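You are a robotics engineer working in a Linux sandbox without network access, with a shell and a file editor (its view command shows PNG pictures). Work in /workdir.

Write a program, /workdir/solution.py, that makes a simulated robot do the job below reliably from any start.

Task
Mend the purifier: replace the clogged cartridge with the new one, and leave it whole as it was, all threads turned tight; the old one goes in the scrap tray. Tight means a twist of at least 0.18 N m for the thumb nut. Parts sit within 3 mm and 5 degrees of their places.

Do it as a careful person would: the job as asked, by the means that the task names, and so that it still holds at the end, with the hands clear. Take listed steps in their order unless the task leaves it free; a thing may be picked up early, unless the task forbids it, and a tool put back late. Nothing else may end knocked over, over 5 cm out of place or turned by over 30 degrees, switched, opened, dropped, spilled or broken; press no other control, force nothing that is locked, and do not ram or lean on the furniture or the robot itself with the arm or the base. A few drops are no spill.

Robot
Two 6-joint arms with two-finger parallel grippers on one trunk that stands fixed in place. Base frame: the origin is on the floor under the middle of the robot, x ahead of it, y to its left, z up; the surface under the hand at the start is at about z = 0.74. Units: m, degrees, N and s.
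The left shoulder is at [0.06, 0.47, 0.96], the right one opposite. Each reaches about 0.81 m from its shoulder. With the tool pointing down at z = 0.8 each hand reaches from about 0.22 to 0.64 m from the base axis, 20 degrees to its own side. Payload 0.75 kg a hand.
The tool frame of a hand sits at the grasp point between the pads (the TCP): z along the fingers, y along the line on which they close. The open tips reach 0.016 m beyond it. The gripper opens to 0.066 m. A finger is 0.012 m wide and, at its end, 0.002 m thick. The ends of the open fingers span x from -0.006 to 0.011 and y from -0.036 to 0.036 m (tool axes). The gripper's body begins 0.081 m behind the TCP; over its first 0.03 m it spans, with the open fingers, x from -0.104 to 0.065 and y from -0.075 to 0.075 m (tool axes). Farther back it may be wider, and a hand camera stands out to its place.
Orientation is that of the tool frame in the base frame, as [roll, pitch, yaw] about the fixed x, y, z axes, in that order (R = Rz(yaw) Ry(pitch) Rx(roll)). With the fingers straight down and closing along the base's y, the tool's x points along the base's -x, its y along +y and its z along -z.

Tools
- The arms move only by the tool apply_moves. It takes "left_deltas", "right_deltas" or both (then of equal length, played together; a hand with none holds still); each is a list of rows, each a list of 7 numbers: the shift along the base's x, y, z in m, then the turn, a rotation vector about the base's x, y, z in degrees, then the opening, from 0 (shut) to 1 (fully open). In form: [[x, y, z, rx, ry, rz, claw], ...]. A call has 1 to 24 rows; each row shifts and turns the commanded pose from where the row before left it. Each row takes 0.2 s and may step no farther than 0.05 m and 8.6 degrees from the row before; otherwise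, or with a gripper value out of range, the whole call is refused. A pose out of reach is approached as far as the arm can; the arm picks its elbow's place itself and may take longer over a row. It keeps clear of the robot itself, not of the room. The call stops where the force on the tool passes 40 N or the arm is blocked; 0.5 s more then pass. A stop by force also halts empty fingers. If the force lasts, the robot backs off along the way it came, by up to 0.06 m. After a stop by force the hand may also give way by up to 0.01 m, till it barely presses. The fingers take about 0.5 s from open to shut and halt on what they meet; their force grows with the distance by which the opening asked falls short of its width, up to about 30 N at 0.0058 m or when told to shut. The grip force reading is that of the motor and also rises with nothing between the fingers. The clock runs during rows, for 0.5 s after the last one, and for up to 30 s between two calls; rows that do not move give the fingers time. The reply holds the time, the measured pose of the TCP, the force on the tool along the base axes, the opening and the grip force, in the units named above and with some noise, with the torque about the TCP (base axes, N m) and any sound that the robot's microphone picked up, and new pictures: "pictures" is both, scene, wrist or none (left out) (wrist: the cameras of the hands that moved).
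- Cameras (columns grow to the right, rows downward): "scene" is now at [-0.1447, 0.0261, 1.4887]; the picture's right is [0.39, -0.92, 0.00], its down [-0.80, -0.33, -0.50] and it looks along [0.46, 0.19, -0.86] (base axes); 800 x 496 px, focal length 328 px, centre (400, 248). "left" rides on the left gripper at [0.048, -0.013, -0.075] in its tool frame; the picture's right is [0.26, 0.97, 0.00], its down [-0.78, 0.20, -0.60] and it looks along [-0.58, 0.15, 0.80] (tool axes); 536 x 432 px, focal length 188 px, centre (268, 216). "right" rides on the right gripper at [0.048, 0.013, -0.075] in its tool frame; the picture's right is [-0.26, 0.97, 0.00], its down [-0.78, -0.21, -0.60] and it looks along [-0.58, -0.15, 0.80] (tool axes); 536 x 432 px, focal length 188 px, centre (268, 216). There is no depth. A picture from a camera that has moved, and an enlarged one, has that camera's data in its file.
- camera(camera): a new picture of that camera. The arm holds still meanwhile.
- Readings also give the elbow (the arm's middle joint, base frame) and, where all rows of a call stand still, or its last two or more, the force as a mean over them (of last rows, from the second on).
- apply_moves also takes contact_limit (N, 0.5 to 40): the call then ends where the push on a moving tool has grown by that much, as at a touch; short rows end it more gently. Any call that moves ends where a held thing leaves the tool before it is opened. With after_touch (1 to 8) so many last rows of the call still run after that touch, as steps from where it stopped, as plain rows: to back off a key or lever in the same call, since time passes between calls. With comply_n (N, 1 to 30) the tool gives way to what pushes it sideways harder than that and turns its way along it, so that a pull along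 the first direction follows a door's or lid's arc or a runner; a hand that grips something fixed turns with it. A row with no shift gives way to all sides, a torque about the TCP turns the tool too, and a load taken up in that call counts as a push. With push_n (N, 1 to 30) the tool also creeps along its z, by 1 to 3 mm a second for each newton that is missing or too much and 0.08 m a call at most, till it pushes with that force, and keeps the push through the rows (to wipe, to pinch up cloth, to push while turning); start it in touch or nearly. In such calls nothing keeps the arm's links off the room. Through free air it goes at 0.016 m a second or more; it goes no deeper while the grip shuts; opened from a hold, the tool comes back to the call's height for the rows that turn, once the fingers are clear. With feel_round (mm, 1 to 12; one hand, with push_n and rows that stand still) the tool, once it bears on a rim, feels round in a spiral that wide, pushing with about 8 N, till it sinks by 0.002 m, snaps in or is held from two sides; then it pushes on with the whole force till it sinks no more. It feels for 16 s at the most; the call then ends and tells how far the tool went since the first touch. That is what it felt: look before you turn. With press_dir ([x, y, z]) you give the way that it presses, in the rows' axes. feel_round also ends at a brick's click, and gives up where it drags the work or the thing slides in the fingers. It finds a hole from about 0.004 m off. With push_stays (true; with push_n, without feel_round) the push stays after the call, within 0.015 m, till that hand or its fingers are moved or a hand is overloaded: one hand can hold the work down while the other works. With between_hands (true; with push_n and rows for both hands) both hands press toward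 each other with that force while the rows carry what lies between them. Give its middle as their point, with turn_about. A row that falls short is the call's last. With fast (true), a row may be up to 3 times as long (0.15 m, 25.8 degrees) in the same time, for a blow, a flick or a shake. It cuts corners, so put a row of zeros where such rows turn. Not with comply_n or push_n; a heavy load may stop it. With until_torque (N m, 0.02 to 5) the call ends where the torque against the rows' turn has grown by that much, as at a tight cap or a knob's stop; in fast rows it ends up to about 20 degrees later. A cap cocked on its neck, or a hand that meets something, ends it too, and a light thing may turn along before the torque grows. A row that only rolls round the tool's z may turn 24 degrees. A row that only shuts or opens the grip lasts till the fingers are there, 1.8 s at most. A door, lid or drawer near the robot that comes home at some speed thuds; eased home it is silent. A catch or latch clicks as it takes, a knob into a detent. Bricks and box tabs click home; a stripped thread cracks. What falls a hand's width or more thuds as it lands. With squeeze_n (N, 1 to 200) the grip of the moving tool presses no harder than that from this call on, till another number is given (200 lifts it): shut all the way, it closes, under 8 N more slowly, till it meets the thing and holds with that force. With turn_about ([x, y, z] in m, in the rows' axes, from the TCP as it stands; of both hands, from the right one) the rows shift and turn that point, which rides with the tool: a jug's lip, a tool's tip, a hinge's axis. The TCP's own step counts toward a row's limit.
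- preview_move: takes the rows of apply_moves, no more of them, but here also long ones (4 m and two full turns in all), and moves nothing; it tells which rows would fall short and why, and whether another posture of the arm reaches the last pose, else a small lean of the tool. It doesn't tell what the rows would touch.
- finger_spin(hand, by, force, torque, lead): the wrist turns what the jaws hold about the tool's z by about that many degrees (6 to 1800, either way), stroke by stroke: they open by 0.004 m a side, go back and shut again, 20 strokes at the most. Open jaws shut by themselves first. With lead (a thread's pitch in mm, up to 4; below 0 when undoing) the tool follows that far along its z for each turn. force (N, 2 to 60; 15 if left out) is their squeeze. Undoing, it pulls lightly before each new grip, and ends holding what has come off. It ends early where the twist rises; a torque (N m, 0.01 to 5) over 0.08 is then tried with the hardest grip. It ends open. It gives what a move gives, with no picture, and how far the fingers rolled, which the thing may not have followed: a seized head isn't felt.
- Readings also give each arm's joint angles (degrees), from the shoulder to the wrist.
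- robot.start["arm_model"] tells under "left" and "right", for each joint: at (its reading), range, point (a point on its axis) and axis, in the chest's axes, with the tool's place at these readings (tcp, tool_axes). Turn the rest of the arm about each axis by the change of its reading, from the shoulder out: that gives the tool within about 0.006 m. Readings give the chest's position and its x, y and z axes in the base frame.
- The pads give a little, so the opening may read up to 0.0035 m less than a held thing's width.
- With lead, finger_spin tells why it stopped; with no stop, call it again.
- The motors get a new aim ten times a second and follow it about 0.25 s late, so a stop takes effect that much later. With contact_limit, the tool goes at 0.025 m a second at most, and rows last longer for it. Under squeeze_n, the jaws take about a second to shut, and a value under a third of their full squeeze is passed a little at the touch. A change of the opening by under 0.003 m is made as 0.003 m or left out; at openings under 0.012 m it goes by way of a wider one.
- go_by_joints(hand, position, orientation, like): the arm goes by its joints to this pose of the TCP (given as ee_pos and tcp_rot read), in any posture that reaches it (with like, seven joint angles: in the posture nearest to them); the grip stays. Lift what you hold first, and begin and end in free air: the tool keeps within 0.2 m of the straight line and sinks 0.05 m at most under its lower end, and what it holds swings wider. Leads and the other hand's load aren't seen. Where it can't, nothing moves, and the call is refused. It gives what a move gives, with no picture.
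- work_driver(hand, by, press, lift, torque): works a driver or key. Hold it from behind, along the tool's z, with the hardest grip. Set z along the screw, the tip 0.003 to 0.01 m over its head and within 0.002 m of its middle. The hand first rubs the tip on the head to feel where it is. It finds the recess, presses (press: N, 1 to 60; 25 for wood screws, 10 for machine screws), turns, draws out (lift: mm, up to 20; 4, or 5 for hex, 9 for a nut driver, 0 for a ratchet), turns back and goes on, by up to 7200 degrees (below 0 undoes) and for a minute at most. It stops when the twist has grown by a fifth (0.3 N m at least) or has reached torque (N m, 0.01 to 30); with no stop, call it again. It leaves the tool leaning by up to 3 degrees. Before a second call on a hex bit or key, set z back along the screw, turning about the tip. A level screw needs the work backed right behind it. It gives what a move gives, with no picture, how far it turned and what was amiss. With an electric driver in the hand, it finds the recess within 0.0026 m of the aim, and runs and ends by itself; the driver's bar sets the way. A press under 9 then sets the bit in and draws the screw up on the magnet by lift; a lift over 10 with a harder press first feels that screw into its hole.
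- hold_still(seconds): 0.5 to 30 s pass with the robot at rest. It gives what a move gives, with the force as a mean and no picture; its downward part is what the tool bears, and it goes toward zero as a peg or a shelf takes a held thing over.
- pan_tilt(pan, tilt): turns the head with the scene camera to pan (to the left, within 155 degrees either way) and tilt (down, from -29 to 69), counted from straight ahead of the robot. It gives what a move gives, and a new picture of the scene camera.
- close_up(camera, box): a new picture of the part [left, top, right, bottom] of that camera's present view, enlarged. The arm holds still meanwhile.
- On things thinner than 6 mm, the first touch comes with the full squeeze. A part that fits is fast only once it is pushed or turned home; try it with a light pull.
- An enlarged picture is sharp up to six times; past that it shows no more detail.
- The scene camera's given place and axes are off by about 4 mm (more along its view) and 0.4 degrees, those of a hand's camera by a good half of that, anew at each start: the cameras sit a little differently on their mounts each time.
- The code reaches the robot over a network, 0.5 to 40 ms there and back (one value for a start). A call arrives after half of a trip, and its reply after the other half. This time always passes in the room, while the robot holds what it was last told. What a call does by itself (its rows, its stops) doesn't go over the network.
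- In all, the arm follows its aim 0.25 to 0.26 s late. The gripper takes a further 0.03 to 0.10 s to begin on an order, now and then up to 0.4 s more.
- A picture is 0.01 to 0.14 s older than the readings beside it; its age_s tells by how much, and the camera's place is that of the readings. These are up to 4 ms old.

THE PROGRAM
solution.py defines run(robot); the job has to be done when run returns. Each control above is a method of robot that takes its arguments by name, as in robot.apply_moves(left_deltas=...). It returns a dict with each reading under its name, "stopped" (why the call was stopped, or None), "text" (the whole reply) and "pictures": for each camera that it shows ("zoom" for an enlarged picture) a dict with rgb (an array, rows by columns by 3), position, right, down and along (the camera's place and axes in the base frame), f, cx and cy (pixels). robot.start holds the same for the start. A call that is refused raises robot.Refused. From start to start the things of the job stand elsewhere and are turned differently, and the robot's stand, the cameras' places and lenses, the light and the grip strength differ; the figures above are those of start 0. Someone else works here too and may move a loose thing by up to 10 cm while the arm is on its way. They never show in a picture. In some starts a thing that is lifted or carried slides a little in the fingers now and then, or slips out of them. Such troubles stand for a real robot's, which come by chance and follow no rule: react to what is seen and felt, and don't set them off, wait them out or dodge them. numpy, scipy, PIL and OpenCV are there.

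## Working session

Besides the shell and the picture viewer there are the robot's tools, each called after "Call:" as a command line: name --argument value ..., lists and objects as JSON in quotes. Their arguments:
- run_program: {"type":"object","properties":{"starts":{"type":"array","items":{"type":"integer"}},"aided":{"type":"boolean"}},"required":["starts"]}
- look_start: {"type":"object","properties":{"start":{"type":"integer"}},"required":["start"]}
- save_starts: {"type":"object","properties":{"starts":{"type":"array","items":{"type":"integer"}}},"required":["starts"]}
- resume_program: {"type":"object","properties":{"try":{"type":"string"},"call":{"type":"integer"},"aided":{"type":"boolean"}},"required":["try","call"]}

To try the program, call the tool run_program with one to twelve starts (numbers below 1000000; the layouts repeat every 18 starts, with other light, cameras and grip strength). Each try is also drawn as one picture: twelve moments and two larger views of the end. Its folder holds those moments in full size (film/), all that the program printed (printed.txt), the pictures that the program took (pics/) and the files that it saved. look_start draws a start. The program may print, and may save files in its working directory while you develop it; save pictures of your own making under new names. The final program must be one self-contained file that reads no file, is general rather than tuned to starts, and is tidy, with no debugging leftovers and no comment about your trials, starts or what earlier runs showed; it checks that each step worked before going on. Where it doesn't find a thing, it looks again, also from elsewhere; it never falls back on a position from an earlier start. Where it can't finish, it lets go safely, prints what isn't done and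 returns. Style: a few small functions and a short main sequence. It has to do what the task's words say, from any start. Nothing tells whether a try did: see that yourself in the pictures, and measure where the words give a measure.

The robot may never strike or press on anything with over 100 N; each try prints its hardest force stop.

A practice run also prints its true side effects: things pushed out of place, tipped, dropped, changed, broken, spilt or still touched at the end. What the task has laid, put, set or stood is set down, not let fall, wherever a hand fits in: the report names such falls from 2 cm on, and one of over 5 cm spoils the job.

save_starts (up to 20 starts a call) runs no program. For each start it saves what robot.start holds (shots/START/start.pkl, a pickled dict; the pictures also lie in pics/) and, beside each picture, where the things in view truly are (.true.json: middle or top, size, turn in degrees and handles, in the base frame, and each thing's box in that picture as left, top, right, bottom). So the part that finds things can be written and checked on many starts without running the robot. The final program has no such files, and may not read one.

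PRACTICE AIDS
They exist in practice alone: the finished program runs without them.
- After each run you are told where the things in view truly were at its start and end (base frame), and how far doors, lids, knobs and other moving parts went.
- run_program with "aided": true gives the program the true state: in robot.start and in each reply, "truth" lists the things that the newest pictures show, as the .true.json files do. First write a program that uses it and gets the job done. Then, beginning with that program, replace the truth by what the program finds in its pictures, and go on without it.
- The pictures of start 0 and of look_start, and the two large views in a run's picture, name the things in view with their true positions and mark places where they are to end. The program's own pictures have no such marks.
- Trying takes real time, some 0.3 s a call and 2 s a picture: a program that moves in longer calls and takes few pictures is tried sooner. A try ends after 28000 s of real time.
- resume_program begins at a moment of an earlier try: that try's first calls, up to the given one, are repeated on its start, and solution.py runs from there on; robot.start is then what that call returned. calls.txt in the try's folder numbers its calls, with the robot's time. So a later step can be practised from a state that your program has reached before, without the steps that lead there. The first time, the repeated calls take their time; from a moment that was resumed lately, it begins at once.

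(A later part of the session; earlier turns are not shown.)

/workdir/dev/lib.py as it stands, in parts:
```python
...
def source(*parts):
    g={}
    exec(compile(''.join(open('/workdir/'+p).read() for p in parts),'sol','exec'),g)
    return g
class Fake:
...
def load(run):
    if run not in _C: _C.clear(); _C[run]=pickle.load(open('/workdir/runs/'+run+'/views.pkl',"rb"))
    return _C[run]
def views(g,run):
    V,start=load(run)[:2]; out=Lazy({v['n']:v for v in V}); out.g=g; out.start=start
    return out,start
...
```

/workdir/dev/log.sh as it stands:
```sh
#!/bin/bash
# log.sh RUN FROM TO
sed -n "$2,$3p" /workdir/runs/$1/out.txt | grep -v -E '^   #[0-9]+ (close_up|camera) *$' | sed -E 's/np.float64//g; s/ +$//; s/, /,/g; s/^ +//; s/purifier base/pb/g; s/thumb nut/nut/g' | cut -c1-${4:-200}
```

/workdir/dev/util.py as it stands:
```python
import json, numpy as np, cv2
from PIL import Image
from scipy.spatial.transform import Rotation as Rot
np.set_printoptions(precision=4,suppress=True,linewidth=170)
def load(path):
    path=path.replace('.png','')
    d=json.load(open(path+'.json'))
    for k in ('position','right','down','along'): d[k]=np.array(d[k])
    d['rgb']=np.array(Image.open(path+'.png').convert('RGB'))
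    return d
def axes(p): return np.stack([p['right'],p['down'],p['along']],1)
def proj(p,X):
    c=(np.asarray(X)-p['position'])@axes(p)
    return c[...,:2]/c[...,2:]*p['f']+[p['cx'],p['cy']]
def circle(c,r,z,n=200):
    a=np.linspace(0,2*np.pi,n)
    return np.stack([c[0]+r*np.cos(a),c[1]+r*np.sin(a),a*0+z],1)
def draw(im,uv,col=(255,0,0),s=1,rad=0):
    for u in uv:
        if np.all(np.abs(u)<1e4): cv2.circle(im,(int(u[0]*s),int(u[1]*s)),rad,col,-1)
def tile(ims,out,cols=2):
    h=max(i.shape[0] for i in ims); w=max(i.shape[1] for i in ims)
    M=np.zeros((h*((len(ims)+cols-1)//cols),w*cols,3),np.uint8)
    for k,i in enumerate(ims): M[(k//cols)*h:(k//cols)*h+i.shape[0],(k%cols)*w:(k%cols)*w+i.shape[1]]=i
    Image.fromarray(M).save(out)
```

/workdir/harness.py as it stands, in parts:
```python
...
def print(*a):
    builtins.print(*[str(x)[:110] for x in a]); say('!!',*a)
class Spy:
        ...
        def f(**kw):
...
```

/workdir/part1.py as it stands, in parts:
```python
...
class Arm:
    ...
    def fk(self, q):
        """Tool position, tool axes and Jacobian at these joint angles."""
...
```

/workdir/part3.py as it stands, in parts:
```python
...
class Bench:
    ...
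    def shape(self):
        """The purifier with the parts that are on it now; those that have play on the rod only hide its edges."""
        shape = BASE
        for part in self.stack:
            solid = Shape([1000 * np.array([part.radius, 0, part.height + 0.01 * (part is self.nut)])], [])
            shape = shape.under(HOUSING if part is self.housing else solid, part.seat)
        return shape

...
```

```bash
cd /workdir && grep -c "left the tool" runs/*/out.txt | grep -v ':0'; grep -h -B3 -A2 "left the tool" runs/012_start111/out.txt runs/010_start3/out.txt | cut -c1-260 | head -40; grep -B12 -A4 "slipped" runs/012_start111/out.txt | cut -c1-220;  grep -B12 -A4 "slipped" runs/010_start3/out.txt | cut -c1-220
```

```text
runs/008_start7/out.txt:1
runs/010_start2/out.txt:2
runs/010_start3/out.txt:1
runs/012_start111/out.txt:1
runs/014_start125/out.txt:1
runs/015_start109/out.txt:1
runs/015_start119/out.txt:10
runs/015_start121/out.txt:3
runs/015_start127/out.txt:2
runs/015_start134/out.txt:2
runs/015_start137/out.txt:3
runs/017_start119/out.txt:5
runs/017_start121/out.txt:3
runs/017_start124/out.txt:1
runs/017_start127/out.txt:1
runs/018_start119/out.txt:1
runs/019_start138/out.txt:1
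   #376 t=455.8 l p=[322.5, 19.4, 164.0] F=[-1.7, 3.1, 5.3] Mz=-0.02 j4=65.8 j7=61.0 w=0.032     
   #377 t=456.7 l p=[322.6, 19.5, 163.7] F=[-1.5, 0.9, 13.1] Mz=0.04 j4=66.0 j7=61.0 w=0.032     
< lower (52.3, [318.9, 20.6, 89.6], [3.7, 0.1, 21.7])
   #378 t=457.8 l p=[323.7, 19.1, 170.9] F=[0.6, -1.3, -2.0] Mz=0.01 j4=64.5 j7=61.0 w=0.0  stopped in row 2 (left hand): the held thing left the tool; the commanded pose is now the measured one   
!! Mishap: the centring ring slipped out of the fingers
> back_off  left
--
   #101 t=134.2 l p=[315.0, 8.8, 165.7] F=[-0.5, 1.9, -1.5] Mz=0.0 j4=64.3 j7=-159.2 w=0.0432     
   #102 t=135.2 l p=[315.4, 8.1, 165.7] F=[2.6, -5.6, -0.5] Mz=0.0 j4=64.3 j7=-159.0 w=0.0245     
< grip_nut ([2.2, -3.2, 3.5], [0.9, -1.2, 141.0], [('purifier base', [0.326, 0.019, 0.811], -52.0, 0), ('thumb nut', [0.322, 0.025, 0.885], 81.0, 0)])
   #103 t=138.7 l p=[295.1, -5.1, 170.6] F=[-0.6, -0.5, -0.9] Mz=0.0 j4=63.8 j7=141.7 w=0.0  stopped in row 14 (left hand): the held thing left the tool; the commanded pose is now the measured one   
   #104 t=140.0 l p=[304.0, -1.5, 179.8] F=[-2.9, 5.7, 0.0] Mz=-0.03 j4=60.1 j7=144.5 w=0.0     
> set_down  left 
      fit@370 q=0.66 moved=[-0.5, 0.6, -0.1] at=[318.6, 21.4, -0.4] axis=[2.8, -6.2, 1000.0]
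   #371 t=451.2 l p=[323.3, 20.9, 167.9] F=[0.6, -0.9, 1.7] Mz=0.03 j4=65.3 j7=60.9 w=0.032     
< over_rod ([0.6, 0.5, 146.5], [('purifier base', [0.334, 0.028, 0.811], -56.0, 0), ('new cartridge', [0.33, 0.034, 0.8], -101.0, 0), ('thumb nut', [0.439, 0.276, 0.747], -133.0, 0)])
   #372 t=452.1 l p=[323.2, 20.9, 167.6] F=[0.4, -0.7, 0.0] Mz=-0.02 j4=65.3 j7=61.0 w=0.032     
   #373 t=453.0 l p=[323.2, 21.0, 167.4] F=[0.5, 0.4, 1.6] Mz=0.01 j4=65.3 j7=61.0 w=0.032     
   #374 t=453.9 l p=[323.2, 21.1, 166.0] F=[-1.7, 3.5, 0.1] Mz=0.01 j4=65.3 j7=61.0 w=0.032     
> lower left   
   #375 t=454.9 l p=[322.9, 19.6, 164.1] F=[2.7, -4.4, -0.2] Mz=-0.01 j4=65.7 j7=61.0 w=0.032     
   #376 t=455.8 l p=[322.5, 19.4, 164.0] F=[-1.7, 3.1, 5.3] Mz=-0.02 j4=65.8 j7=61.0 w=0.032     
   #377 t=456.7 l p=[322.6, 19.5, 163.7] F=[-1.5, 0.9, 13.1] Mz=0.04 j4=66.0 j7=61.0 w=0.032     
< lower (52.3, [318.9, 20.6, 89.6], [3.7, 0.1, 21.7])
   #378 t=457.8 l p=[323.7, 19.1, 170.9] F=[0.6, -1.3, -2.0] Mz=0.01 j4=64.5 j7=61.0 w=0.0  stopped in row 2 (left hand): the held thing left the tool; the commanded pose is now the measured one   
!! Mishap: the centring ring slipped out of the fingers
> back_off  left
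   #379 t=458.7 l p=[323.7, 18.9, 171.0] F=[1.8, -2.7, 1.1] Mz=-0.01 j4=64.5 j7=61.0 w=0.0498     
   #380 t=460.9 l p=[323.4, 19.7, 218.1] F=[1.5, -1.0, -2.6] Mz=-0.03 j4=57.8 j7=61.0 w=0.0498     
> back_off  right
   #97 close_up 
      fit@97 q=0.61 moved=[0.9, -1.2, -0.1] at=[313.2, 11.2, 139.1] axis=[0.3, 2.8, 1000.0]
   #98 t=131.3 l p=[312.9, 12.0, 159.7] F=[3.8, -6.0, -0.4] Mz=0.02 j4=65.1 j7=-159.4 w=0.0432     
   #99 t=132.2 l p=[314.4, 11.4, 162.0] F=[-0.9, -0.1, -2.8] Mz=0.02 j4=64.8 j7=-159.0 w=0.0432     
   #100 t=133.3 l p=[313.6, 12.7, 161.3] F=[2.9, -5.8, -0.9] Mz=-0.01 j4=65.1 j7=-159.2 w=0.0432     
   #101 t=134.2 l p=[315.0, 8.8, 165.7] F=[-0.5, 1.9, -1.5] Mz=0.0 j4=64.3 j7=-159.2 w=0.0432     
   #102 t=135.2 l p=[315.4, 8.1, 165.7] F=[2.6, -5.6, -0.5] Mz=0.0 j4=64.3 j7=-159.0 w=0.0245     
< grip_nut ([2.2, -3.2, 3.5], [0.9, -1.2, 141.0], [('purifier base', [0.326, 0.019, 0.811], -52.0, 0), ('thumb nut', [0.322, 0.025, 0.885], 81.0, 0)])
   #103 t=138.7 l p=[295.1, -5.1, 170.6] F=[-0.6, -0.5, -0.9] Mz=0.0 j4=63.8 j7=141.7 w=0.0  stopped in row 14 (left hand): the held thing left the tool; the commanded pose is now the measured one   
   #104 t=140.0 l p=[304.0, -1.5, 179.8] F=[-2.9, 5.7, 0.0] Mz=-0.03 j4=60.1 j7=144.5 w=0.0     
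> set_down  left 
   #105 t=141.0 l p=[309.6, 0.9, 190.4] F=[1.2, -1.9, -1.6] Mz=-0.02 j4=58.1 j7=144.5 w=0.0     
!! Trying again: the thumb nut slipped out of the fingers
> recover  thumb nut
   #106 t=141.9 l p=[310.0, 1.1, 190.9] F=[1.6, -1.0, -1.2] Mz=0.0 j4=58.1 j7=144.5 w=0.0431     
   #107 t=142.7 l p=[310.1, 1.1, 191.2] F=[0.2, -1.7, -1.0] Mz=-0.01 j4=58.1 j7=144.5 w=0.0431     
   #108 t=144.4 l p=[315.8, 3.9, 240.3] F=[-3.5, 6.8, -0.9] Mz=0.01 j4=48.5 j7=144.1 w=0.0431     
```

```bash
cd /workdir && grep -B14 -A14 "left the tool" runs/019_start138/out.txt | grep -v -E "close_up" | cut -c1-240; echo; grep -B8 -A8 "left the tool" runs/014_start125/out.txt | cut -c1-220
```

```text
< comes_away False
   #171 t=232.8 l p=[357.2, 18.1, 161.8] F=[0.1, -0.9, 6.7] Mz=0.0 j4=57.4 j7=158.9 w=0.0261     
   #172 t=233.7 l p=[357.2, 18.1, 161.6] F=[0.8, -1.2, 1.2] Mz=-0.03 j4=57.4 j7=158.9 w=0.0433 {'squeeze_n': 200}    
> grip_nut  
   #173 t=237.0 l p=[356.9, 18.3, 158.8] F=[1.7, -1.7, 1.6] Mz=0.01 j4=57.8 j7=-157.3 w=0.0433     
      fit@174 q=0.69 moved=[0.1, -0.1, -1.0] at=[358.4, 14.4, -0.7] axis=[-3.5, 5.5, 1000.0]
      fit@175 q=0.60 moved=[-0.1, 1.2, 0.3] at=[357.8, 16.3, 139.0] axis=[-0.4, 0.4, 1000.0]
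   #176 t=238.2 l p=[356.4, 17.8, 165.7] F=[-3.8, 5.2, -2.1] Mz=0.0 j4=56.5 j7=-157.6 w=0.0433     
   #177 t=239.1 l p=[356.5, 16.6, 161.0] F=[1.7, -2.3, 1.5] Mz=-0.02 j4=57.3 j7=-157.6 w=0.0433     
   #178 t=240.0 l p=[358.0, 18.3, 160.3] F=[0.5, 0.1, 6.9] Mz=0.03 j4=57.5 j7=-157.8 w=0.0269 {'squeeze_n': 200}    
   #179 t=240.9 l p=[358.1, 18.2, 160.2] F=[-0.3, 1.5, 14.6] Mz=0.0 j4=57.8 j7=-157.8 w=0.0269     
< grip_nut ([1.6, 1.4, -1.2], 7.5, [('purifier base', [0.362, 0.013, 0.811], -73.0, 0), ('thumb nut', [0.36, 0.02, 0.887], -35.0, 0)])
   #180 t=242.5 l p=[375.4, 31.0, 155.0] F=[-2.8, 3.5, -1.1] Mz=-0.01 j4=58.2 j7=-77.3 w=0.0  stopped in row 5 (left hand): the held thing left the tool; the commanded pose is now the measured one   
> comes_away left
   #181 t=243.4 l p=[375.4, 30.9, 155.2] F=[-1.6, 0.0, -1.3] Mz=0.02 j4=58.2 j7=-77.3 w=0.0     
   #182 t=244.3 l p=[375.5, 30.8, 155.7] F=[-0.7, 0.2, -1.1] Mz=-0.02 j4=58.2 j7=-77.3 w=0.0     
   #183 t=245.2 l p=[375.4, 31.3, 156.5] F=[-2.1, 0.7, -1.6] Mz=0.0 j4=58.0 j7=-77.3 w=0.0     
   #184 t=246.1 l p=[375.3, 30.9, 158.6] F=[-0.6, 1.2, -2.2] Mz=-0.03 j4=57.7 j7=-77.3 w=0.0     
   #185 t=247.0 l p=[375.5, 30.8, 160.9] F=[-0.5, 0.8, -2.5] Mz=0.0 j4=57.3 j7=-77.3 w=0.0     
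< comes_away True
   #186 t=248.0 l p=[376.3, 29.6, 161.0] F=[0.2, -1.4, -1.5] Mz=-0.02 j4=57.3 j7=-77.3 w=0.0     
   #187 t=248.9 l p=[376.8, 30.0, 162.4] F=[1.6, -2.0, 0.2] Mz=0.0 j4=57.0 j7=-77.3 w=0.0433 {'squeeze_n': 200}    
> grip_nut  
> hover_over_nut 
   #188 t=249.7 l p=[376.8, 29.9, 162.5] F=[3.0, -2.9, 0.7] Mz=0.02 j4=57.0 j7=-77.3 w=0.0433 {'squeeze_n': 200}    
   #189 t=251.0 l p=[377.0, 29.2, 177.2] F=[1.1, -1.4, -1.6] Mz=0.0 j4=54.3 j7=-77.4 w=0.0433     
   #190 t=251.7 l p=[377.6, 28.4, 177.4] F=[1.9, -2.9, 0.4] Mz=-0.07 j4=54.3 j7=-77.4 w=0.0433 {'position': [0.3791767808159411, 0.020713107212150417, 0.9266108027929159], 'like': [55.9, 41.6, 0.0, 54.3, -3.7, 82.3, -77.4], 'orientation': [

   #98 t=129.2 l p=[362.3, 65.6, 162.5] F=[0.2, -0.3, -1.9] Mz=-0.02 j4=71.4 j7=-156.8 w=0.0429     
   #99 t=130.1 l p=[361.6, 64.7, 162.6] F=[2.9, -3.8, -0.9] Mz=-0.02 j4=71.3 j7=-156.6 w=0.0429     
   #100 t=131.0 l p=[361.1, 64.6, 162.8] F=[3.4, -3.9, -2.4] Mz=-0.01 j4=71.3 j7=-156.6 w=0.0429     
   #101 t=131.9 l p=[360.3, 65.4, 166.7] F=[-0.2, 1.3, -2.5] Mz=-0.01 j4=70.7 j7=-156.5 w=0.0429     
   #102 t=132.9 l p=[362.4, 67.5, 166.5] F=[-0.1, 1.4, 0.2] Mz=0.05 j4=70.7 j7=-156.4 w=0.026     
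< grip_nut ([1.6, 2.5, 6.4], 4.6, [('purifier base', [0.359, 0.056, 0.811], -73.0, 0), ('thumb nut', [0.357, 0.064, 0.884], 105.0, 0)])
   #103 t=136.2 l p=[362.3, 67.3, 167.6] F=[-0.4, 2.8, 0.3] Mz=0.01 j4=70.8 j7=159.3 w=0.026     
> comes_away left
   #104 t=137.2 l p=[363.6, 64.6, 173.3] F=[1.0, -0.7, -0.9] Mz=-0.03 j4=69.9 j7=159.4 w=0.0  stopped in row 2 (left hand): the held thing left the tool; the commanded pose is now the measured one   
< comes_away True
   #105 t=138.1 l p=[363.8, 64.9, 173.3] F=[-0.9, 2.5, -0.8] Mz=-0.01 j4=69.9 j7=159.5 w=0.0429     
> grip_nut  
> hover_over_nut 
   #106 t=138.8 l p=[363.8, 64.9, 173.3] F=[-0.5, 1.3, -0.3] Mz=-0.01 j4=69.9 j7=159.5 w=0.0429     
   #107 t=144.2 l p=[359.9, 65.6, 207.2] F=[1.1, -1.2, -1.5] Mz=0.02 j4=67.0 j7=14.4 w=0.0429     
   #108 t=145.7 l p=[359.5, 65.5, 211.7] F=[0.4, -2.1, -1.7] Mz=0.01 j4=66.7 j7=1.8 w=0.0429     
   #109 t=146.4 l p=[359.4, 65.5, 211.9] F=[-0.4, 0.8, -1.3] Mz=0.0 j4=66.7 j7=1.8 w=0.0429 {'position': [0.35470068953603173, 0.05912082819003507, 0.9643191133989734], 'like': [53.6, 30.3, 0.0, 66.7, 1.8, 82.2, 1.8], 'o
```

```bash
cd /workdir/dev && cat > sl.py <<'E'
import sys,re,numpy as np
for run in sys.argv[1:]:
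    L=open(f'/workdir/runs/{run}/out.txt').read().split('\n'); out=[]; step=''
    for i,l in enumerate(L):
        m=re.match(r'> (set_down|thread|start_nut|pick|scrap|unscrew)(.*)',l)
        if m and m[1]!='set_down': step=m[1][:3]+' '.join(m[2].split())[-8:]
        if l.startswith('< see_held'):
            m=re.search(r'q=([\d.]+) moved=(\[.*?\])',L[i-1])
            if m:
                v=np.array(eval(m[2]))
                if np.linalg.norm(v)>2.0 or float(m[1])<0.5: out.append(f'{step}:{m[1]}{v.tolist()}')
    print(run[4:],*out)
E
python sl.py $(ls ../runs | grep -E '^01[49]') | cut -c1-400
```

```text
start120 uns:0.63[2.8, 2.4, -1.0] scrartridge:0.61[4.0, 1.6, -0.5] stahumb nut:0.61[1.7, -0.3, 1.3] stahumb nut:0.60[2.0, -0.1, 0.1]
start121 uns:0.65[8.6, -4.7, -0.9] stahumb nut:0.62[0.2, -2.0, 2.0]
start122 uns:0.58[-1.4, -1.7, -1.2] stahumb nut:0.61[-2.2, 0.0, 2.0]
start123 picartridge:0.63[3.1, -0.5, -1.6] uns:0.61[4.1, -1.0, -2.3] scrartridge:0.80[2.0, 0.2, -0.7] thrartridge:0.53[1.9, -0.6, -0.9] thron block:0.68[2.2, -0.2, -0.0] stahumb nut:0.58[1.0, -1.9, 2.1]
start124 uns:0.56[-1.9, 0.8, -0.4] pic its lid:0.73[-1.7, -1.6, -0.1] thrartridge:0.65[-0.9, -0.2, -5.6] stahumb nut:0.66[-1.4, 1.9, 0.1]
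start125 uns:0.60[1.1, -2.4, -1.4] pic its lid:0.74[0.9, -1.9, 0.4] stahumb nut:0.59[-1.6, -1.7, 1.9] stahumb nut:0.61[-1.1, -1.9, 1.5] stahumb nut:0.47[-1.6, -0.5, -0.6]
start127 picartridge:0.71[2.6, -0.5, -0.9] uns:0.60[4.0, 1.8, -1.2] scrartridge:0.53[3.8, 0.0, -0.6] stahumb nut:0.58[1.6, -1.3, 1.9] stahumb nut:0.62[1.7, -0.8, 0.7] stahumb nut:0.63[1.9, -0.8, 0.2]
start128 picartridge:0.55[3.3, -0.1, -0.4] uns:0.59[1.7, 1.3, -0.1] stahumb nut:0.54[-0.0, 2.0, 1.8]
start130 picartridge:0.68[1.5, -1.4, 0.3] uns:0.60[-1.4, -2.2, 1.0] stahumb nut:0.59[-2.0, -0.5, 0.8]
start134 picartridge:0.60[-1.3, -0.2, -2.1] uns:0.57[-1.9, 2.1, -0.5] pic its lid:0.79[-1.9, -0.7, -0.3] scrartridge:0.63[2.2, 1.3, 0.3] thrartridge:0.80[-3.4, 0.9, -0.0] thrartridge:0.83[-3.1, 1.1, 0.3] thron block:0.69[-3.2, 1.0, 0.3] thr its lid:0.80[0.3, -0.2, -2.3] stahumb nut:0.63[-0.9, 3.4, 1.2] stahumb nut:0.63[-0.4, 2.6, 0.7]
start135 picartridge:0.68[3.1, -0.7, -1.8] uns:0.59[-0.3, -2.1, -0.3] scrartridge:0.59[2.7, -0.3, -0.0] thring ring:0.85[-0.4, -1.6, -1.2] stahumb nut:0.56[1.5, -1.2, 2.2] stahumb nut:0.43[1.8, -1.5, 0.7] stahumb nut:0.41[1.6, -2.0, -2.8] stahumb nut:0.43[1.6, -2.0, -2.7] stahumb nut:0.40[0.9, -1.9, -0.1] stahumb nut:0.41[0.9, -1.8, 0.1] stahumb nut:0.41[0.9, -2.0, -0.3] stahumb nut:0.38[0.3, -1.9
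start137 uns:0.60[3.1, 2.2, -0.5]
start126 uns:0.63[3.0, -2.0, 0.6] pic its lid:0.69[1.9, -0.7, -0.1] thring ring:0.79[1.1, 0.2, -2.1] thr its lid:0.43[0.0, 1.1, 0.9] stahumb nut:0.59[2.8, -2.2, 1.8]
start129 stahumb nut:0.57[-1.5, 1.3, 1.1]
start131 uns:0.59[4.0, -0.2, -0.3] stahumb nut:0.56[1.3, -1.5, 1.7]
start132
start133 uns:0.64[2.5, -0.7, 1.9] scrartridge:0.84[2.4, -0.1, -1.2] thring ring:0.83[1.9, 0.7, -0.2] stahumb nut:0.58[2.0, -3.3, 3.3]
start134 picartridge:0.65[0.4, -1.1, -2.3] uns:0.58[-0.9, 2.6, 0.1] pic its lid:0.78[-2.1, 1.6, -0.1] picon block:0.88[-0.0, 0.7, 1.9] thrartridge:0.78[-4.0, 0.4, 0.3] thron block:0.71[-3.5, 0.4, 0.2] stahumb nut:0.62[-1.0, 3.1, 1.0]
start136 uns:0.54[-2.4, 0.4, 1.2] scrartridge:0.59[2.0, 1.1, -0.0] thrartridge:0.53[1.5, -2.0, -1.0] stahumb nut:0.59[-1.6, 1.1, 1.6]
start137 uns:0.61[3.1, 1.4, -1.1] scrartridge:0.65[3.2, 0.9, 0.7] thrartridge:0.56[2.2, -0.3, -0.6] stahumb nut:0.58[1.7, -0.4, 1.5]
start138 uns:0.59[3.2, -2.1, -1.7] scrartridge:0.60[2.0, 0.2, -2.0] thrartridge:0.73[-0.2, 0.0, -3.4] stahumb nut:0.60[-0.0, -3.7, -4.1] stahumb nut:0.57[0.1, -1.9, 0.9]
start139 uns:0.57[2.4, -1.8, 0.0] scrartridge:0.72[1.9, 0.2, -1.7] thrartridge:0.76[-2.4, -0.4, -0.4] stahumb nut:0.62[0.4, -3.1, 0.3]
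start140 stahumb nut:0.58[0.2, 1.2, 1.7]
start141 picartridge:0.62[3.3, -0.3, -0.5] uns:0.60[2.3, -1.7, -0.6] thrartridge:0.55[3.2, -0.9, -0.8] stahumb nut:0.53[-0.2, -2.7, 2.3] stahumb nut:0.55[0.8, -2.7, 1.4]
```

```bash
cd /workdir/dev && cat > sl2.py <<'E'
from lib import *
g=source('part1.py','part2.py')
W={'new cartridge':.0375,'clogged cartridge':.0375,'old cartridge':.0375,'housing':.0568,'carbon block':.038,'thumb nut':.0265}
for run in sys.argv[1:]:
    V,start=load(run)[:2]; A={s:g['Arm'](Fake(start),s) for s in('left','right')}; seq={}
    for v in V:
        a=A[v['side']]; p,R=a.fk(v['read']+v['offsets'])[:2]
        for t in v['truth'] or []:
            w=next((w for k,w in W.items() if k in t['name']),None)
            if w and abs(v['width']-w)<0.0015 and 'centre' in t:
                d=(np.array(t['centre'])-p)
                if np.linalg.norm(d)<0.075: seq.setdefault((t['name'],v['side']),[]).append((v['n'],round(float(d@R[:,2])*1000),t.get('tilt')))
    print(run[4:],' | '.join(k[0][:7]+' '+' '.join(f'{z}'+(f'/{t}' if t else '') for (n,z,t),(n0,z0,t0) in zip(s,[(0,99,0)]+s) if abs(z-z0)>1 or t!=t0) for k,s in seq.items()))
E
python sl2.py $(ls ../runs | grep -E '^01[49]') | cut -c1-300
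```

```text
start120 thumb n 17 15/1 15 15/1 | clear h 52 56/1 56 | housing 1 5/1 5 | carbon  11 13/1 13 | clogged 25/179 | new car 27/1 27
start121 clear h 55/1 55 | housing 3/1 3 | carbon  11/1 12 | clogged 27/178 | new car 27 27/1 | thumb n 13/1
start122 thumb n 13/1 14/2 14/1 | clear h 53 56/1 57 | housing 1 4/1 5 | carbon  12/1 12 | clogged 23/178 23/179 | new car 27 28/1
start123 new car 26/179 25/178 | housing 26 55 -9 2 | clear h 43 53 | carbon  11/1 10 | thumb n 13/3 13/2
start124 new car 27/179 31/178 31/179 31/180 30/179 | thumb n 19 15/1 | clear h 54 56/1 56 55/1 | housing 2 4/1 4 3/1 | carbon  9/1 12/1 11 11/1 | clogged 24/179
start125 thumb n 14/1 12/2 12/1 12/2 12/3 10/10 11/11 | clear h 55/1 55 | housing 3/1 3 | carbon  9 11/1 | clogged 28/179 | new car 26/1 27/2
start127 new car 26/180 25/179 26/180 | thumb n 12 12/2 11/1 11 | clear h 55/1 56 56/1 | housing 3/1 4 4/1 | carbon  9 9/1 | clogged 26/180 25/179
start128 new car 25/179 26/178 26/179 | thumb n 16 12/1 11 11/1 11/2 | clear h 54 53/1 53 53/1 | housing 3 1/1 1 2/1 | carbon  8/1 11/1 | clogged 23/5 22
start130 new car 24 25/1 25/2 25/1 | thumb n 19 14/2 13/1 | clear h 53 51/1 52 | housing 2 0/1 1 | carbon  10 13 12/1 | clogged 25/179 26/178
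start134 new car 27/176 26/179 27/180 | housing 27 56 -8 7/1 7 | clear h 44 62/1 62 | carbon  13/1 | thumb n 16 16/1
start135 new car 27/179 26/180 25/179 | housing 25 52 -7 3/1 3 | clear h 45 55/1 55 | carbon  12/1 12 | thumb n 14 14/1 14/15 13/16 17/18 16/19 16/18 16/19 16/18 16/19 17/18 16/19 16/18 17/19 18/13 17/15 18/12 18/13 18/11 18/12 17/11 18/12
start137 thumb n 15/1 | clear h 52 | housing 0 | carbon  9 | clogged 25/1
start126 thumb n 13 19/2 19/1 | clear h 54 54/1 54 | housing 2 2/1 2 -5/14 -5/13 | carbon  10 12 12/1 | clogged 25/179 25/180 | new car 27 27/1
start129 thumb n 16 15/1 | clear h 55 54/1 55 | housing 3 2/1 3 | carbon  11 10/1 | clogged 26/179 | new car 27
start131 thumb n 14/1 12/1 | clear h 53 54/1 | housing 1 2/1 | carbon  9 | clogged 28/179 | new car 25
start132 new car 26/179 25/180 25/179 24/179 | thumb n 15 14/1 | clear h 51/1 52 | housing 1/1 1 | carbon  9 10/1 | clogged 25/12 22
start133 thumb n 13/1 11 | clear h 54/1 53 | housing 2/1 1 | carbon  11/1 11 | clogged 26/179 | new car 26 26/1
start134 new car 28/180 26/179 26/180 | thumb n 17/1 16 | clear h 56 | housing 4 | carbon  12/1 12 | clogged 26/180 26/179
start136 thumb n 15/1 12/1 | clear h 53 55 | housing 1 3 | carbon  10/1 11 | clogged 25/179 25/180 | new car 26 26/1 26/2
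start137 thumb n 15 12/1 | clear h 53/1 55/1 | housing 1/1 3/1 | carbon  10 11/1 10 | clogged 23/179 | new car 24 25/1 25/2
start138 thumb n 16 17/1 18 16 16/1 | clear h 53/1 55/1 54 | housing 1/1 3/1 2 | carbon  9 | clogged 27/178 27/179 | new car 28/1 28
start139 thumb n 17 16/1 | clear h 55 | housing 3 | carbon  12 | clogged 27/179 | new car 25/1 26 25/1
start140 thumb n 12 | clear h 54 | housing 2 | carbon  8 8/1 9 8/1 | clogged 22/179 | new car 25
start141 new car 25/179 24/180 24/179 25/178 | thumb n 15/1 13/1 13 13/1 12/3 12/2 | clear h 53 52/1 53 | housing 1 1/1 1 | carbon  10/1 10 11/1 10 | clogged 26/180 27/179
```

```bash
cd /workdir/dev && ./log.sh 019_start126 940 1100 190; grep -n -A22 "> set_down" ../runs/019_start132/out.txt | sed -n '/^4[0-9][0-9]/p' | head -0
```

```text
#618 t=693.4 l p=[513.2,189.4,120.8] F=[0.8,-1.2,9.8] Mz=0.0 j4=63.9 j7=14.3 w=0.0387
< lower (-0.6,[508.3,191.5,99.1],[3.7,0.2,22.3])
#619 t=694.3 l p=[513.2,189.4,120.9] F=[-4.6,3.5,5.1] Mz=-0.03 j4=63.9 j7=14.3 w=0.0387
#620 t=695.2 l p=[513.1,189.4,120.6] F=[-3.3,1.9,0.5] Mz=-0.02 j4=63.9 j7=14.3 w=0.0556 {'squeeze_n': 200}
#621 t=697.2 l p=[513.5,189.1,165.2] F=[0.9,-0.9,-3.3] Mz=-0.04 j4=58.7 j7=13.9 w=0.0556
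#622 t=698.5 l p=[510.6,190.5,182.2] F=[0.8,-0.3,-3.4] Mz=-0.01 j4=58.2 j7=14.5 w=0.0556
fit@623 q=0.84 moved=[0.1,-0.1,-0.1] at=[508.9,191.0,1.0] axis=[-0.7,-0.2,1000.0]
fit@624 q=0.82 moved=[0.8,-0.3,-0.4] at=[509.6,190.6,98.7] axis=[-3.1,0.7,1000.0]
> pick  left housing with its lid
#625 t=699.6 l p=[510.5,190.4,183.2] F=[2.4,-1.4,-2.7] Mz=0.01 j4=58.1 j7=14.5 w=0.0658 {'squeeze_n': 200}
#626 t=700.4 l p=[510.8,190.2,183.5] F=[-1.4,-0.1,-1.0] Mz=0.03 j4=58.1 j7=14.5 w=0.0658 {'position': [0.5093618536972879,0.18395354954379906,0.9315156209268637],'like': [33.7,38.9,0.0,58.1,
#627 t=703.1 l p=[257.0,269.4,208.6] F=[3.0,-3.2,0.3] Mz=-0.01 j4=123.9 j7=-1.0 w=0.0658
fit@628 q=0.72 moved=[-0.1,-0.2,-0.3] at=[251.7,270.7,-0.1] axis=[4.8,-2.1,1000.0]
#629 t=705.0 l p=[256.5,267.7,134.2] F=[-0.1,0.2,1.9] Mz=0.03 j4=130.8 j7=-0.9 w=0.0658
fit@630 q=0.66 moved=[-0.3,0.1,0.5] at=[251.3,270.8,0.3] axis=[6.0,-1.8,1000.0]
#631 t=706.4 l p=[252.4,267.5,120.2] F=[0.3,0.1,1.5] Mz=-0.03 j4=132.4 j7=-0.2 w=0.0658
#632 t=707.7 l p=[252.7,267.7,109.1] F=[0.6,0.0,1.4] Mz=0.03 j4=133.4 j7=-0.4 w=0.0658
#633 t=708.7 l p=[253.0,268.3,105.0] F=[-0.1,-0.9,1.7] Mz=0.04 j4=133.7 j7=-0.5 w=0.0658
#634 t=709.6 l p=[253.1,268.4,103.7] F=[0.3,0.2,0.5] Mz=0.03 j4=133.7 j7=0.0 w=0.0658
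#635 t=710.5 l p=[253.6,268.2,103.6] F=[-0.3,-0.8,1.8] Mz=-0.01 j4=133.7 j7=-0.6 w=0.0658
> take  left housing with its lid
#636 t=712.0 l p=[253.7,268.3,103.5] F=[0.3,0.3,4.9] Mz=0.04 j4=133.7 j7=-0.6 w=0.0567 {'squeeze_n': 200}
< take ([3.6,-0.2,103.2],[-7.1,2.5,-1000.0])
#637 t=713.9 l p=[252.9,269.5,135.3] F=[0.7,-0.7,-3.1] Mz=-0.01 j4=131.8 j7=-0.6 w=0.0567
> thread  housing with its lid
> over_rod
#638 t=715.8 l p=[250.4,273.0,268.7] F=[0.0,-0.7,-3.8] Mz=-0.05 j4=116.2 j7=-1.1 w=0.0567
#639 t=716.6 l p=[250.3,273.0,269.0] F=[0.9,-1.5,-0.2] Mz=0.02 j4=116.2 j7=-1.1 w=0.0567 {'position': [0.25336372469603086,0.27334514789506137,1.014336346122414],'like': [47.8,-14.9,0.0,116.
#640 t=719.3 l p=[511.8,189.3,265.3] F=[-7.6,5.1,-3.7] Mz=-0.01 j4=39.8 j7=-0.4 w=0.0567
> see_held left
fit@641 q=0.72 moved=[1.2,0.6,0.4] at=[509.1,192.1,162.6] axis=[9.5,-7.9,999.9]
< see_held ([3.1,0.0,102.5],[-4.1,0.3,-1000.0])
fit@642 q=0.82 moved=[0.4,0.8,-0.3] at=[509.2,191.7,0.8] axis=[-0.6,-0.1,1000.0]
#643 t=721.1 l p=[512.2,189.0,255.4] F=[8.8,-5.7,1.7] Mz=-0.01 j4=43.6 j7=-0.7 w=0.0567
fit@644 q=0.81 moved=[0.3,-0.1,-0.2] at=[509.4,191.6,0.6] axis=[-0.6,-0.2,1000.0]
#645 t=725.2 l p=[511.2,191.2,166.1] F=[0.9,-0.5,1.2] Mz=0.0 j4=61.1 j7=-0.5 w=0.0567
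fit@646 q=0.80 moved=[-0.1,0.1,0.3] at=[509.1,191.6,0.9] axis=[-0.7,-0.3,1000.0]
#647 t=726.4 l p=[512.1,190.7,159.6] F=[0.9,-0.5,1.1] Mz=0.01 j4=61.7 j7=-0.4 w=0.0567
< over_rod ([1.2,0.5,56.1],[('pb',[0.507,0.18,0.811],-74.0,0),('new cartridge',[0.505,0.188,0.8],58.0,0),('nut',[0.245,0.181,0.747],139.0,0)])
#648 t=727.4 l p=[511.3,190.8,158.5] F=[-0.5,0.0,0.1] Mz=0.03 j4=61.9 j7=-0.6 w=0.0567
#649 t=728.3 l p=[510.6,191.1,153.8] F=[-2.8,1.5,-0.4] Mz=0.02 j4=61.8 j7=-0.7 w=0.0567
#650 t=729.2 l p=[510.5,190.6,153.8] F=[-2.9,2.4,-0.4] Mz=0.01 j4=61.8 j7=-0.6 w=0.0567
> lower left
#651 t=730.1 l p=[513.6,188.9,153.2] F=[5.3,-2.9,-0.5] Mz=-0.04 j4=61.9 j7=-0.6 w=0.0567
#652 t=731.1 l p=[512.9,189.1,148.5] F=[-0.8,0.6,-0.4] Mz=-0.02 j4=62.1 j7=-0.6 w=0.0567
#653 t=732.0 l p=[513.4,188.7,148.4] F=[3.5,-3.8,-1.7] Mz=0.02 j4=62.2 j7=-0.5 w=0.0567
#654 t=732.9 l p=[514.0,188.4,148.4] F=[4.1,-2.6,-0.3] Mz=0.08 j4=62.2 j7=-0.5 w=0.0567
#655 t=733.8 l p=[513.0,188.8,143.1] F=[0.7,0.2,1.4] Mz=0.0 j4=62.9 j7=-0.4 w=0.0567
#656 t=734.8 l p=[512.7,188.8,142.3] F=[0.0,0.0,-0.5] Mz=0.0 j4=62.9 j7=-0.4 w=0.0567
#657 t=735.7 l p=[513.2,188.5,137.4] F=[0.6,0.4,0.8] Mz=0.03 j4=63.4 j7=-0.4 w=0.0567
#658 t=736.6 l p=[513.4,188.3,136.9] F=[4.4,-1.7,-1.2] Mz=0.02 j4=63.5 j7=-0.4 w=0.0567
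#659 t=737.5 l p=[513.1,188.1,132.9] F=[-2.0,1.5,6.2] Mz=0.04 j4=63.5 j7=-0.4 w=0.0567
< lower (7.4,[509.0,191.6,22.9],[3.1,0.0,102.5])
#660 t=738.5 l p=[514.4,187.3,137.9] F=[-1.4,1.6,-2.8] Mz=0.02 j4=62.5 j7=-0.4 w=0.0567
> see_held left
fit@661 q=0.43 moved=[0.0,1.1,0.9] at=[512.7,189.6,36.2] axis=[-11.5,2.9,999.9]
< see_held ([3.6,0.1,101.5],[2.5,-1.3,-1000.0])
fit@662 q=0.81 moved=[0.0,0.1,-0.0] at=[509.1,191.6,0.9] axis=[-0.5,-0.2,1000.0]
> lower left
#663 t=739.9 l p=[512.6,188.4,134.1] F=[3.3,-1.9,-2.8] Mz=0.01 j4=63.4 j7=-0.4 w=0.0567
#664 t=740.8 l p=[511.2,189.3,133.9] F=[-1.5,1.8,-2.1] Mz=0.02 j4=63.4 j7=-0.4 w=0.0567
#665 t=741.8 l p=[512.5,188.7,130.2] F=[0.1,-0.1,0.2] Mz=0.01 j4=63.6 j7=-0.4 w=0.0567
#666 t=742.7 l p=[512.1,188.8,129.0] F=[1.1,-1.9,-2.0] Mz=0.0 j4=63.8 j7=-0.4 w=0.0567
#667 t=743.6 l p=[512.4,188.8,126.3] F=[-5.1,4.3,4.3] Mz=-0.01 j4=64.0 j7=-0.4 w=0.0564
#668 t=744.5 l p=[512.4,188.8,126.3] F=[-4.8,2.8,5.2] Mz=-0.01 j4=64.0 j7=-0.4 w=0.0564
#669 t=745.5 l p=[512.5,188.8,126.3] F=[-4.0,3.2,6.7] Mz=0.01 j4=64.0 j7=-0.4 w=0.0564
< lower (1.9,[508.5,192.1,22.9],[3.6,0.1,101.5])
#670 t=746.4 l p=[512.4,188.7,126.3] F=[-3.1,2.7,1.2] Mz=-0.02 j4=63.9 j7=-0.4 w=0.0564
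#671 t=747.3 l p=[512.5,188.7,126.3] F=[-3.7,2.4,0.0] Mz=0.01 j4=63.9 j7=-0.4 w=0.066 {'squeeze_n': 200}
#672 t=749.3 l p=[512.4,188.3,165.3] F=[2.7,-1.7,-3.4] Mz=0.0 j4=60.1 j7=-0.8 w=0.066
#673 t=750.6 l p=[510.7,189.8,181.5] F=[1.0,-0.1,-2.1] Mz=-0.02 j4=58.5 j7=-0.8 w=0.066
fit@674 q=0.69 moved=[0.2,-0.1,0.2] at=[509.2,191.5,1.1] axis=[1.4,-1.8,1000.0]
fit@675 q=0.57 moved=[-0.2,0.0,0.1] at=[509.2,191.3,23.3] axis=[1.5,0.0,1000.0]
> pick  left nut
#676 t=751.9 l p=[510.7,189.6,182.2] F=[1.8,-2.1,-2.1] Mz=-0.02 j4=58.5 j7=-0.5 w=0.0429 {'squeeze_n': 200}
#677 t=752.6 l p=[511.2,189.3,182.3] F=[-0.4,-0.1,0.3] Mz=0.03 j4=58.5 j7=-0.5 w=0.0429 {'position': [0.5094844050678127,0.18313548613590502,0.9305331913027731],'like': [33.8,38.8,0.0,58.5,-
#678 t=755.4 l p=[251.0,182.3,187.3] F=[2.3,-3.8,-0.6] Mz=0.02 j4=112.8 j7=-0.5 w=0.0429
#679 t=756.9 l p=[252.7,180.1,120.2] F=[0.5,-1.0,2.3] Mz=0.02 j4=117.9 j7=-0.5 w=0.0429
fit@680 q=0.55 moved=[0.3,-0.4,-2.6] at=[250.9,180.5,-2.7] axis=[-0.1,-0.1,1000.0]
#681 t=758.5 l p=[251.5,176.8,50.5] F=[0.6,-0.2,0.9] Mz=0.01 j4=120.2 j7=0.0 w=0.0429
fit@682 q=0.55 moved=[0.2,-0.2,0.6] at=[251.2,180.3,-2.1] axis=[-0.0,-0.1,1000.0]
#683 t=759.9 l p=[252.6,177.4,37.0] F=[0.7,-1.4,1.5] Mz=-0.03 j4=120.6 j7=-0.8 w=0.0429
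#684 t=761.2 l p=[252.9,177.5,27.1] F=[0.1,-0.3,1.5] Mz=0.03 j4=120.7 j7=-0.8 w=0.0429
#685 t=762.2 l p=[252.8,177.7,26.9] F=[-0.4,-0.6,0.9] Mz=0.0 j4=120.7 j7=-0.8 w=0.0429
#686 t=762.9 l p=[252.8,177.9,26.8] F=[0.6,-0.3,1.0] Mz=-0.01 j4=120.7 j7=-0.8 w=0.0429
#687 t=763.6 l p=[252.6,178.0,26.7] F=[0.0,-0.9,1.5] Mz=-0.02 j4=120.8 j7=-0.8 w=0.0429
#688 t=764.4 l p=[252.7,178.3,26.6] F=[0.7,-1.3,0.9] Mz=0.01 j4=120.8 j7=-0.8 w=0.0429
#689 t=765.1 l p=[252.7,178.4,26.5] F=[-0.2,-0.8,1.2] Mz=-0.01 j4=120.8 j7=-0.8 w=0.0429
> take  left nut
#690 t=766.0 l p=[252.1,178.8,26.2] F=[-0.6,0.2,2.4] Mz=-0.03 j4=120.8 j7=-0.7 w=0.0263 {'squeeze_n': 200}
< take ([1.8,0.0,28.3],[1.7,-0.4,-1000.0])
#691 t=767.5 l p=[250.9,182.6,50.9] F=[0.6,-1.8,-3.8] Mz=0.0 j4=120.6 j7=-0.4 w=0.0263
> start_nut  nut
> over_rod
#692 t=769.7 l p=[245.8,189.2,187.3] F=[1.3,0.1,-3.9] Mz=0.01 j4=113.1 j7=-0.3 w=0.0263
#693 t=770.4 l p=[246.0,189.2,187.4] F=[0.7,-2.2,-0.5] Mz=0.04 j4=113.1 j7=-0.3 w=0.0263 {'position': [0.24712212397060765,0.1861001979845655,0.9332835509596338],'like': [58.4,3.0,0.0,113.1,
#694 t=775.8 l p=[462.9,191.6,191.9] F=[-4.4,3.7,-1.7] Mz=0.02 j4=72.9 j7=128.8 w=0.0263
#695 t=777.9 l p=[507.8,192.6,194.1] F=[-6.1,3.4,-1.6] Mz=-0.02 j4=58.0 j7=157.5 w=0.0263
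> see_held left
fit@696 q=0.59 moved=[2.8,-2.2,1.8] at=[511.4,189.2,167.6] axis=[6.7,-7.6,999.9]
< see_held ([2.9,0.3,26.1],[4.7,-1.6,-1000.0])
fit@697 q=0.74 moved=[3.7,-2.3,-0.1] at=[513.1,189.0,1.1] axis=[-6.7,0.3,1000.0]
#698 t=779.6 l p=[510.6,191.0,186.8] F=[3.4,-2.0,0.2] Mz=-0.02 j4=59.4 j7=157.5 w=0.0263
fit@699 q=0.72 moved=[0.7,-0.1,0.2] at=[512.9,188.9,1.2] axis=[-6.8,0.6,1000.0]
#700 t=781.1 l p=[509.0,192.6,173.3] F=[0.3,-1.2,0.9] Mz=0.06 j4=61.8 j7=157.3 w=0.0263
< over_rod ([-1.4,0.8,146.0],[('pb',[0.507,0.18,0.811],-74.0,0),('new cartridge',[0.505,0.188,0.8],58.0,0),('nut',[0.507,0.187,0.894],-39.0,1)])
#701 t=782.0 l p=[511.1,191.2,170.8] F=[-0.3,0.4,0.9] Mz=0.01 j4=61.8 j7=157.3 w=0.0263
#702 t=783.0 l p=[509.9,192.1,169.2] F=[-5.9,3.5,-1.3] Mz=0.01 j4=61.8 j7=157.3 w=0.0263
> lower left
#703 t=783.9 l p=[510.1,191.9,168.8] F=[-6.1,4.0,3.7] Mz=0.01 j4=61.7 j7=157.3 w=0.0263
#704 t=784.8 l p=[510.6,191.7,168.8] F=[-6.6,4.9,5.8] Mz=0.01 j4=61.6 j7=157.3 w=0.0263
#705 t=785.8 l p=[510.9,191.5,168.7] F=[-3.0,2.4,9.0] Mz=0.03 j4=61.6 j7=157.3 w=0.0263
< lower (-0.6,[512.0,189.0,143.2],[2.9,0.3,26.1])
#706 t=791.1 l p=[506.6,189.4,165.6] F=[-8.7,4.5,9.2] Mz=0.05 j4=61.7 j7=-122.2 w=0.0263
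#707 t=792.4 l p=[506.7,191.1,165.4] F=[-9.4,5.8,8.8] Mz=0.01 j4=61.9 j7=-157.4 w=0.0263
> comes_away left
#708 t=793.4 l p=[506.3,191.2,165.5] F=[-0.4,-0.8,-1.3] Mz=0.03 j4=61.9 j7=-157.7 w=0.0263
#709 t=794.3 l p=[505.9,190.9,165.7] F=[-2.2,1.3,-9.5] Mz=-0.03 j4=61.9 j7=-157.6 w=0.0263
#710 t=795.2 l p=[506.0,191.0,165.6] F=[-0.3,-0.1,-1.2] Mz=-0.04 j4=62.0 j7=-157.5 w=0.0263
< comes_away False
#711 t=796.1 l p=[506.0,191.0,165.6] F=[5.0,-3.3,3.3] Mz=0.01 j4=62.2 j7=-157.5 w=0.0263
#712 t=797.1 l p=[505.8,191.2,165.6] F=[-0.6,-0.1,-0.9] Mz=-0.02 j4=62.2 j7=-157.6 w=0.0434 {'squeeze_n': 200}
> tighten
> grip_nut
#713 t=800.5 l p=[506.3,191.0,166.1] F=[-1.1,0.5,-0.4] Mz=0.01 j4=62.2 j7=157.8 w=0.0434
fit@714 q=0.69 moved=[0.8,-0.3,-0.0] at=[512.8,188.7,1.2] axis=[-8.2,3.1,1000.0]
fit@715 q=0.57 moved=[-1.0,0.1,-0.5] at=[510.7,189.1,139.7] axis=[-0.5,0.4,1000.0]
#716 t=801.6 l p=[509.1,191.2,166.2] F=[-3.1,2.0,-0.4] Mz=0.0 j4=62.1 j7=157.7 w=0.0434
#717 t=802.5 l p=[511.0,190.3,161.4] F=[4.9,-3.3,0.8] Mz=0.0 j4=63.1 j7=157.7 w=0.0434
#718 t=803.5 l p=[510.6,190.5,161.0] F=[5.0,-3.2,-0.6] Mz=-0.02 j4=63.2 j7=157.7 w=0.0434
#719 t=804.4 l p=[509.9,191.1,161.5] F=[-2.4,1.4,-1.8] Mz=-0.02 j4=63.1 j7=157.7 w=0.0434
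#720 t=805.3 l p=[508.8,189.9,161.5] F=[-2.8,2.0,-0.1] Mz=-0.03 j4=63.1 j7=157.7 w=0.0268 {'squeeze_n': 200}
#721 t=806.2 l p=[509.2,189.9,161.3] F=[-3.2,1.7,13.3] Mz=0.01 j4=63.2 j7=157.7 w=0.0268
< grip_nut ([-1.1,-0.5,-1.1],6.8,[('pb',[0.506,0.18,0.811],-74.0,0),('nut',[0.504,0.187,0.886],6.0,0)])
#722 t=811.2 l p=[509.2,190.5,159.9] F=[-4.2,2.8,6.3] Mz=0.06 j4=63.4 j7=-157.5 w=0.0268 {'until_torque': 0.2}
#723 t=812.1 l p=[509.2,190.4,159.9] F=[-2.8,1.9,3.7] Mz=-0.04 j4=63.3 j7=-157.6 w=0.0268
#724 t=812.8 l p=[509.2,190.4,159.9] F=[-2.6,1.5,1.3] Mz=0.01 j4=63.3 j7=-157.6 w=0.0429 {'squeeze_n': 200}
> grip_nut
#725 t=816.2 l p=[511.0,189.8,158.4] F=[0.8,-1.3,0.2] Mz=-0.03 j4=62.8 j7=158.0 w=0.0429
fit@726 q=0.72 moved=[1.0,-0.5,0.1] at=[512.7,188.6,1.2] axis=[-7.5,3.6,1000.0]
```

```bash
cd /workdir/dev && cat > lid.py <<'E'
from lib import *
for run in sys.argv[1:]:
    try: V,start,tape,F=load(run)
    except Exception as e: continue
    out=[]
    for v in V:
        T={t['name']:t for t in v['truth'] or []}
        lid=next((t for k,t in T.items() if 'lid' in k),None); h=next((t for k,t in T.items() if k.startswith('clear h')),None)
        if lid and h:
            d=np.array(lid['centre'])-h['centre']
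            if abs(np.linalg.norm(d)-0.052)>0.0025 or lid.get('tilt',0)>3: out.append((v['n'],round(np.linalg.norm(d)*1000),lid.get('tilt'),round(h['centre'][2]*1000-812),[round(f['out'][0],2) for f in F if f['n']==v['n']]))
    if out: print(run,out)
print(T.keys())
E
python lid.py $(ls ../runs | grep -E '^01[0249]') | cut -c1-900
```

```text
012_start110 [(534, 58, 12, 7, [np.float64(0.37)]), (535, 58, 12, 7, [np.float64(0.59)])]
012_start114 [(591, 55, 4, 12, [np.float64(0.56)]), (592, 55, 4, 12, [np.float64(0.6)])]
012_start117 [(549, 68, 38, 0, [np.float64(0.47)]), (550, 68, 38, 0, [np.float64(0.4)]), (554, 68, 38, 0, [np.float64(0.44)]), (556, 68, 38, 0, [np.float64(0.48)]), (562, 58, 23, 144, [np.float64(0.38)]), (563, 58, 23, 144, [np.float64(0.59)]), (565, 57, 22, 129, [np.float64(0.61)]), (567, 57, 22, 39, [np.float64(0.61)])]
012_start119 [(87, 52, 4, 3, [np.float64(0.25)]), (129, 52, 6, 4, [np.float64(0.4)])]
014_start134 [(527, 55, 1, 137, [np.float64(0.8)]), (528, 55, 1, 137, [np.float64(0.96)]), (530, 55, 1, 126, [np.float64(0.95)]), (532, 55, 0, 33, [np.float64(0.95)])]
019_start126 [(661, 59, 14, 12, [np.float64(0.43)]), (662, 59, 13, 12, [np.float64(0.81)])]
dict_keys(['purifier base', 'centring ring', 'carbon block', 'clear housing', 'housing lid', 'new cartridge', 'thumb nut', 'clogged cartridge', 'filter scrap', 'parts board', 'scrap tray', 'leaflet'])
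```

```bash
cd /workdir/dev && cat > lid2.py <<'E'
from lib import *
g=source('part1.py','part2.py','part3.py')
LID=g['Shape']([(29,0,108.5),(27.5,108,110)],[(29,100),(29,108.5),(27.5,110)],[(29,100,108.5)])
H=g['HOUSING']
for run in sys.argv[1:]:
    try: V,start,tape,F=load(run)
    except Exception as e: continue
    W,_=views(g,run); out=[]
    for f in F:
        if np.shape(f['shape'][1])==H.rims.shape and np.allclose(f['shape'][1],H.rims):
            w=W[f['n']]; T={t['name']:t for t in w.truth or []}
            if 'purifier base' not in T or 'clear housing' not in T or 'housing lid' not in T: continue
            if np.linalg.norm((np.array(T['clear housing']['centre'])-T['purifier base']['centre'])[:2])>0.02 or T['clear housing']['centre'][2]>0.83: continue
            q=g['fit'](w,LID,f['p'],f['R'],0.004,0.003,0.003)
            q0=g['fit'](w,H,f['p'],f['R'],*f['args'])[0]
            out.append(f"{f['n']}{'H' if w.width<0.06 else ''}:{q0:.2f}/{q[0]:.2f}"+(f"(tilt {T['housing lid']['tilt']})" if T['housing lid']['tilt']>2 else ''))
    print(run,*out)
E
python lid2.py $(ls ../runs | grep -E '^01[249]') | cut -c1-300
```

```text
012_start108 570:0.66/0.73
012_start109 526:0.65/0.70
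012_start110 515H:0.70/0.73 521H:0.70/0.72 527H:0.70/0.75 534H:0.43/0.36(tilt 12) 544:0.63/0.67
012_start111
012_start112
012_start113 509:0.56/0.61
012_start114 584H:0.78/0.79 591H:0.57/0.52(tilt 4) 597H:0.77/0.73 608:0.76/0.81
012_start115 461:0.62/0.70
012_start116
012_start117 227H:0.77/0.82 238:0.77/0.72 550:0.47/0.33(tilt 38) 582:0.78/0.81
012_start118 546H:0.75/0.71 552H:0.75/0.77 563:0.69/0.74
012_start119
014_start120 501:0.65/0.68
014_start121 510:0.65/0.66
014_start122 505:0.76/0.76
014_start123 226H:0.76/0.80 240:0.65/0.67 573:0.65/0.63
014_start124 574:0.65/0.67
014_start125 508:0.73/0.76
014_start127 556:0.66/0.66
014_start128 518:0.65/0.70
014_start130 604:0.66/0.72
014_start134 213H:0.78/0.82 226:0.68/0.71 553:0.69/0.67
014_start135 200H:0.76/0.78 209:0.71/0.72 516:0.71/0.78
014_start137
019_start126 661H:0.43/0.33(tilt 14) 675:0.57/0.64
019_start129 546:0.69/0.71
019_start131 567:0.60/0.60
019_start132 610:0.65/0.73
019_start133 592:0.70/0.67
019_start134 624:0.71/0.74
019_start136 573:0.64/0.69
019_start137 578:0.70/0.68
019_start138 591:0.65/0.67
019_start139 605:0.74/0.77
019_start140 566:0.72/0.75
019_start141 619:0.62/0.65
```

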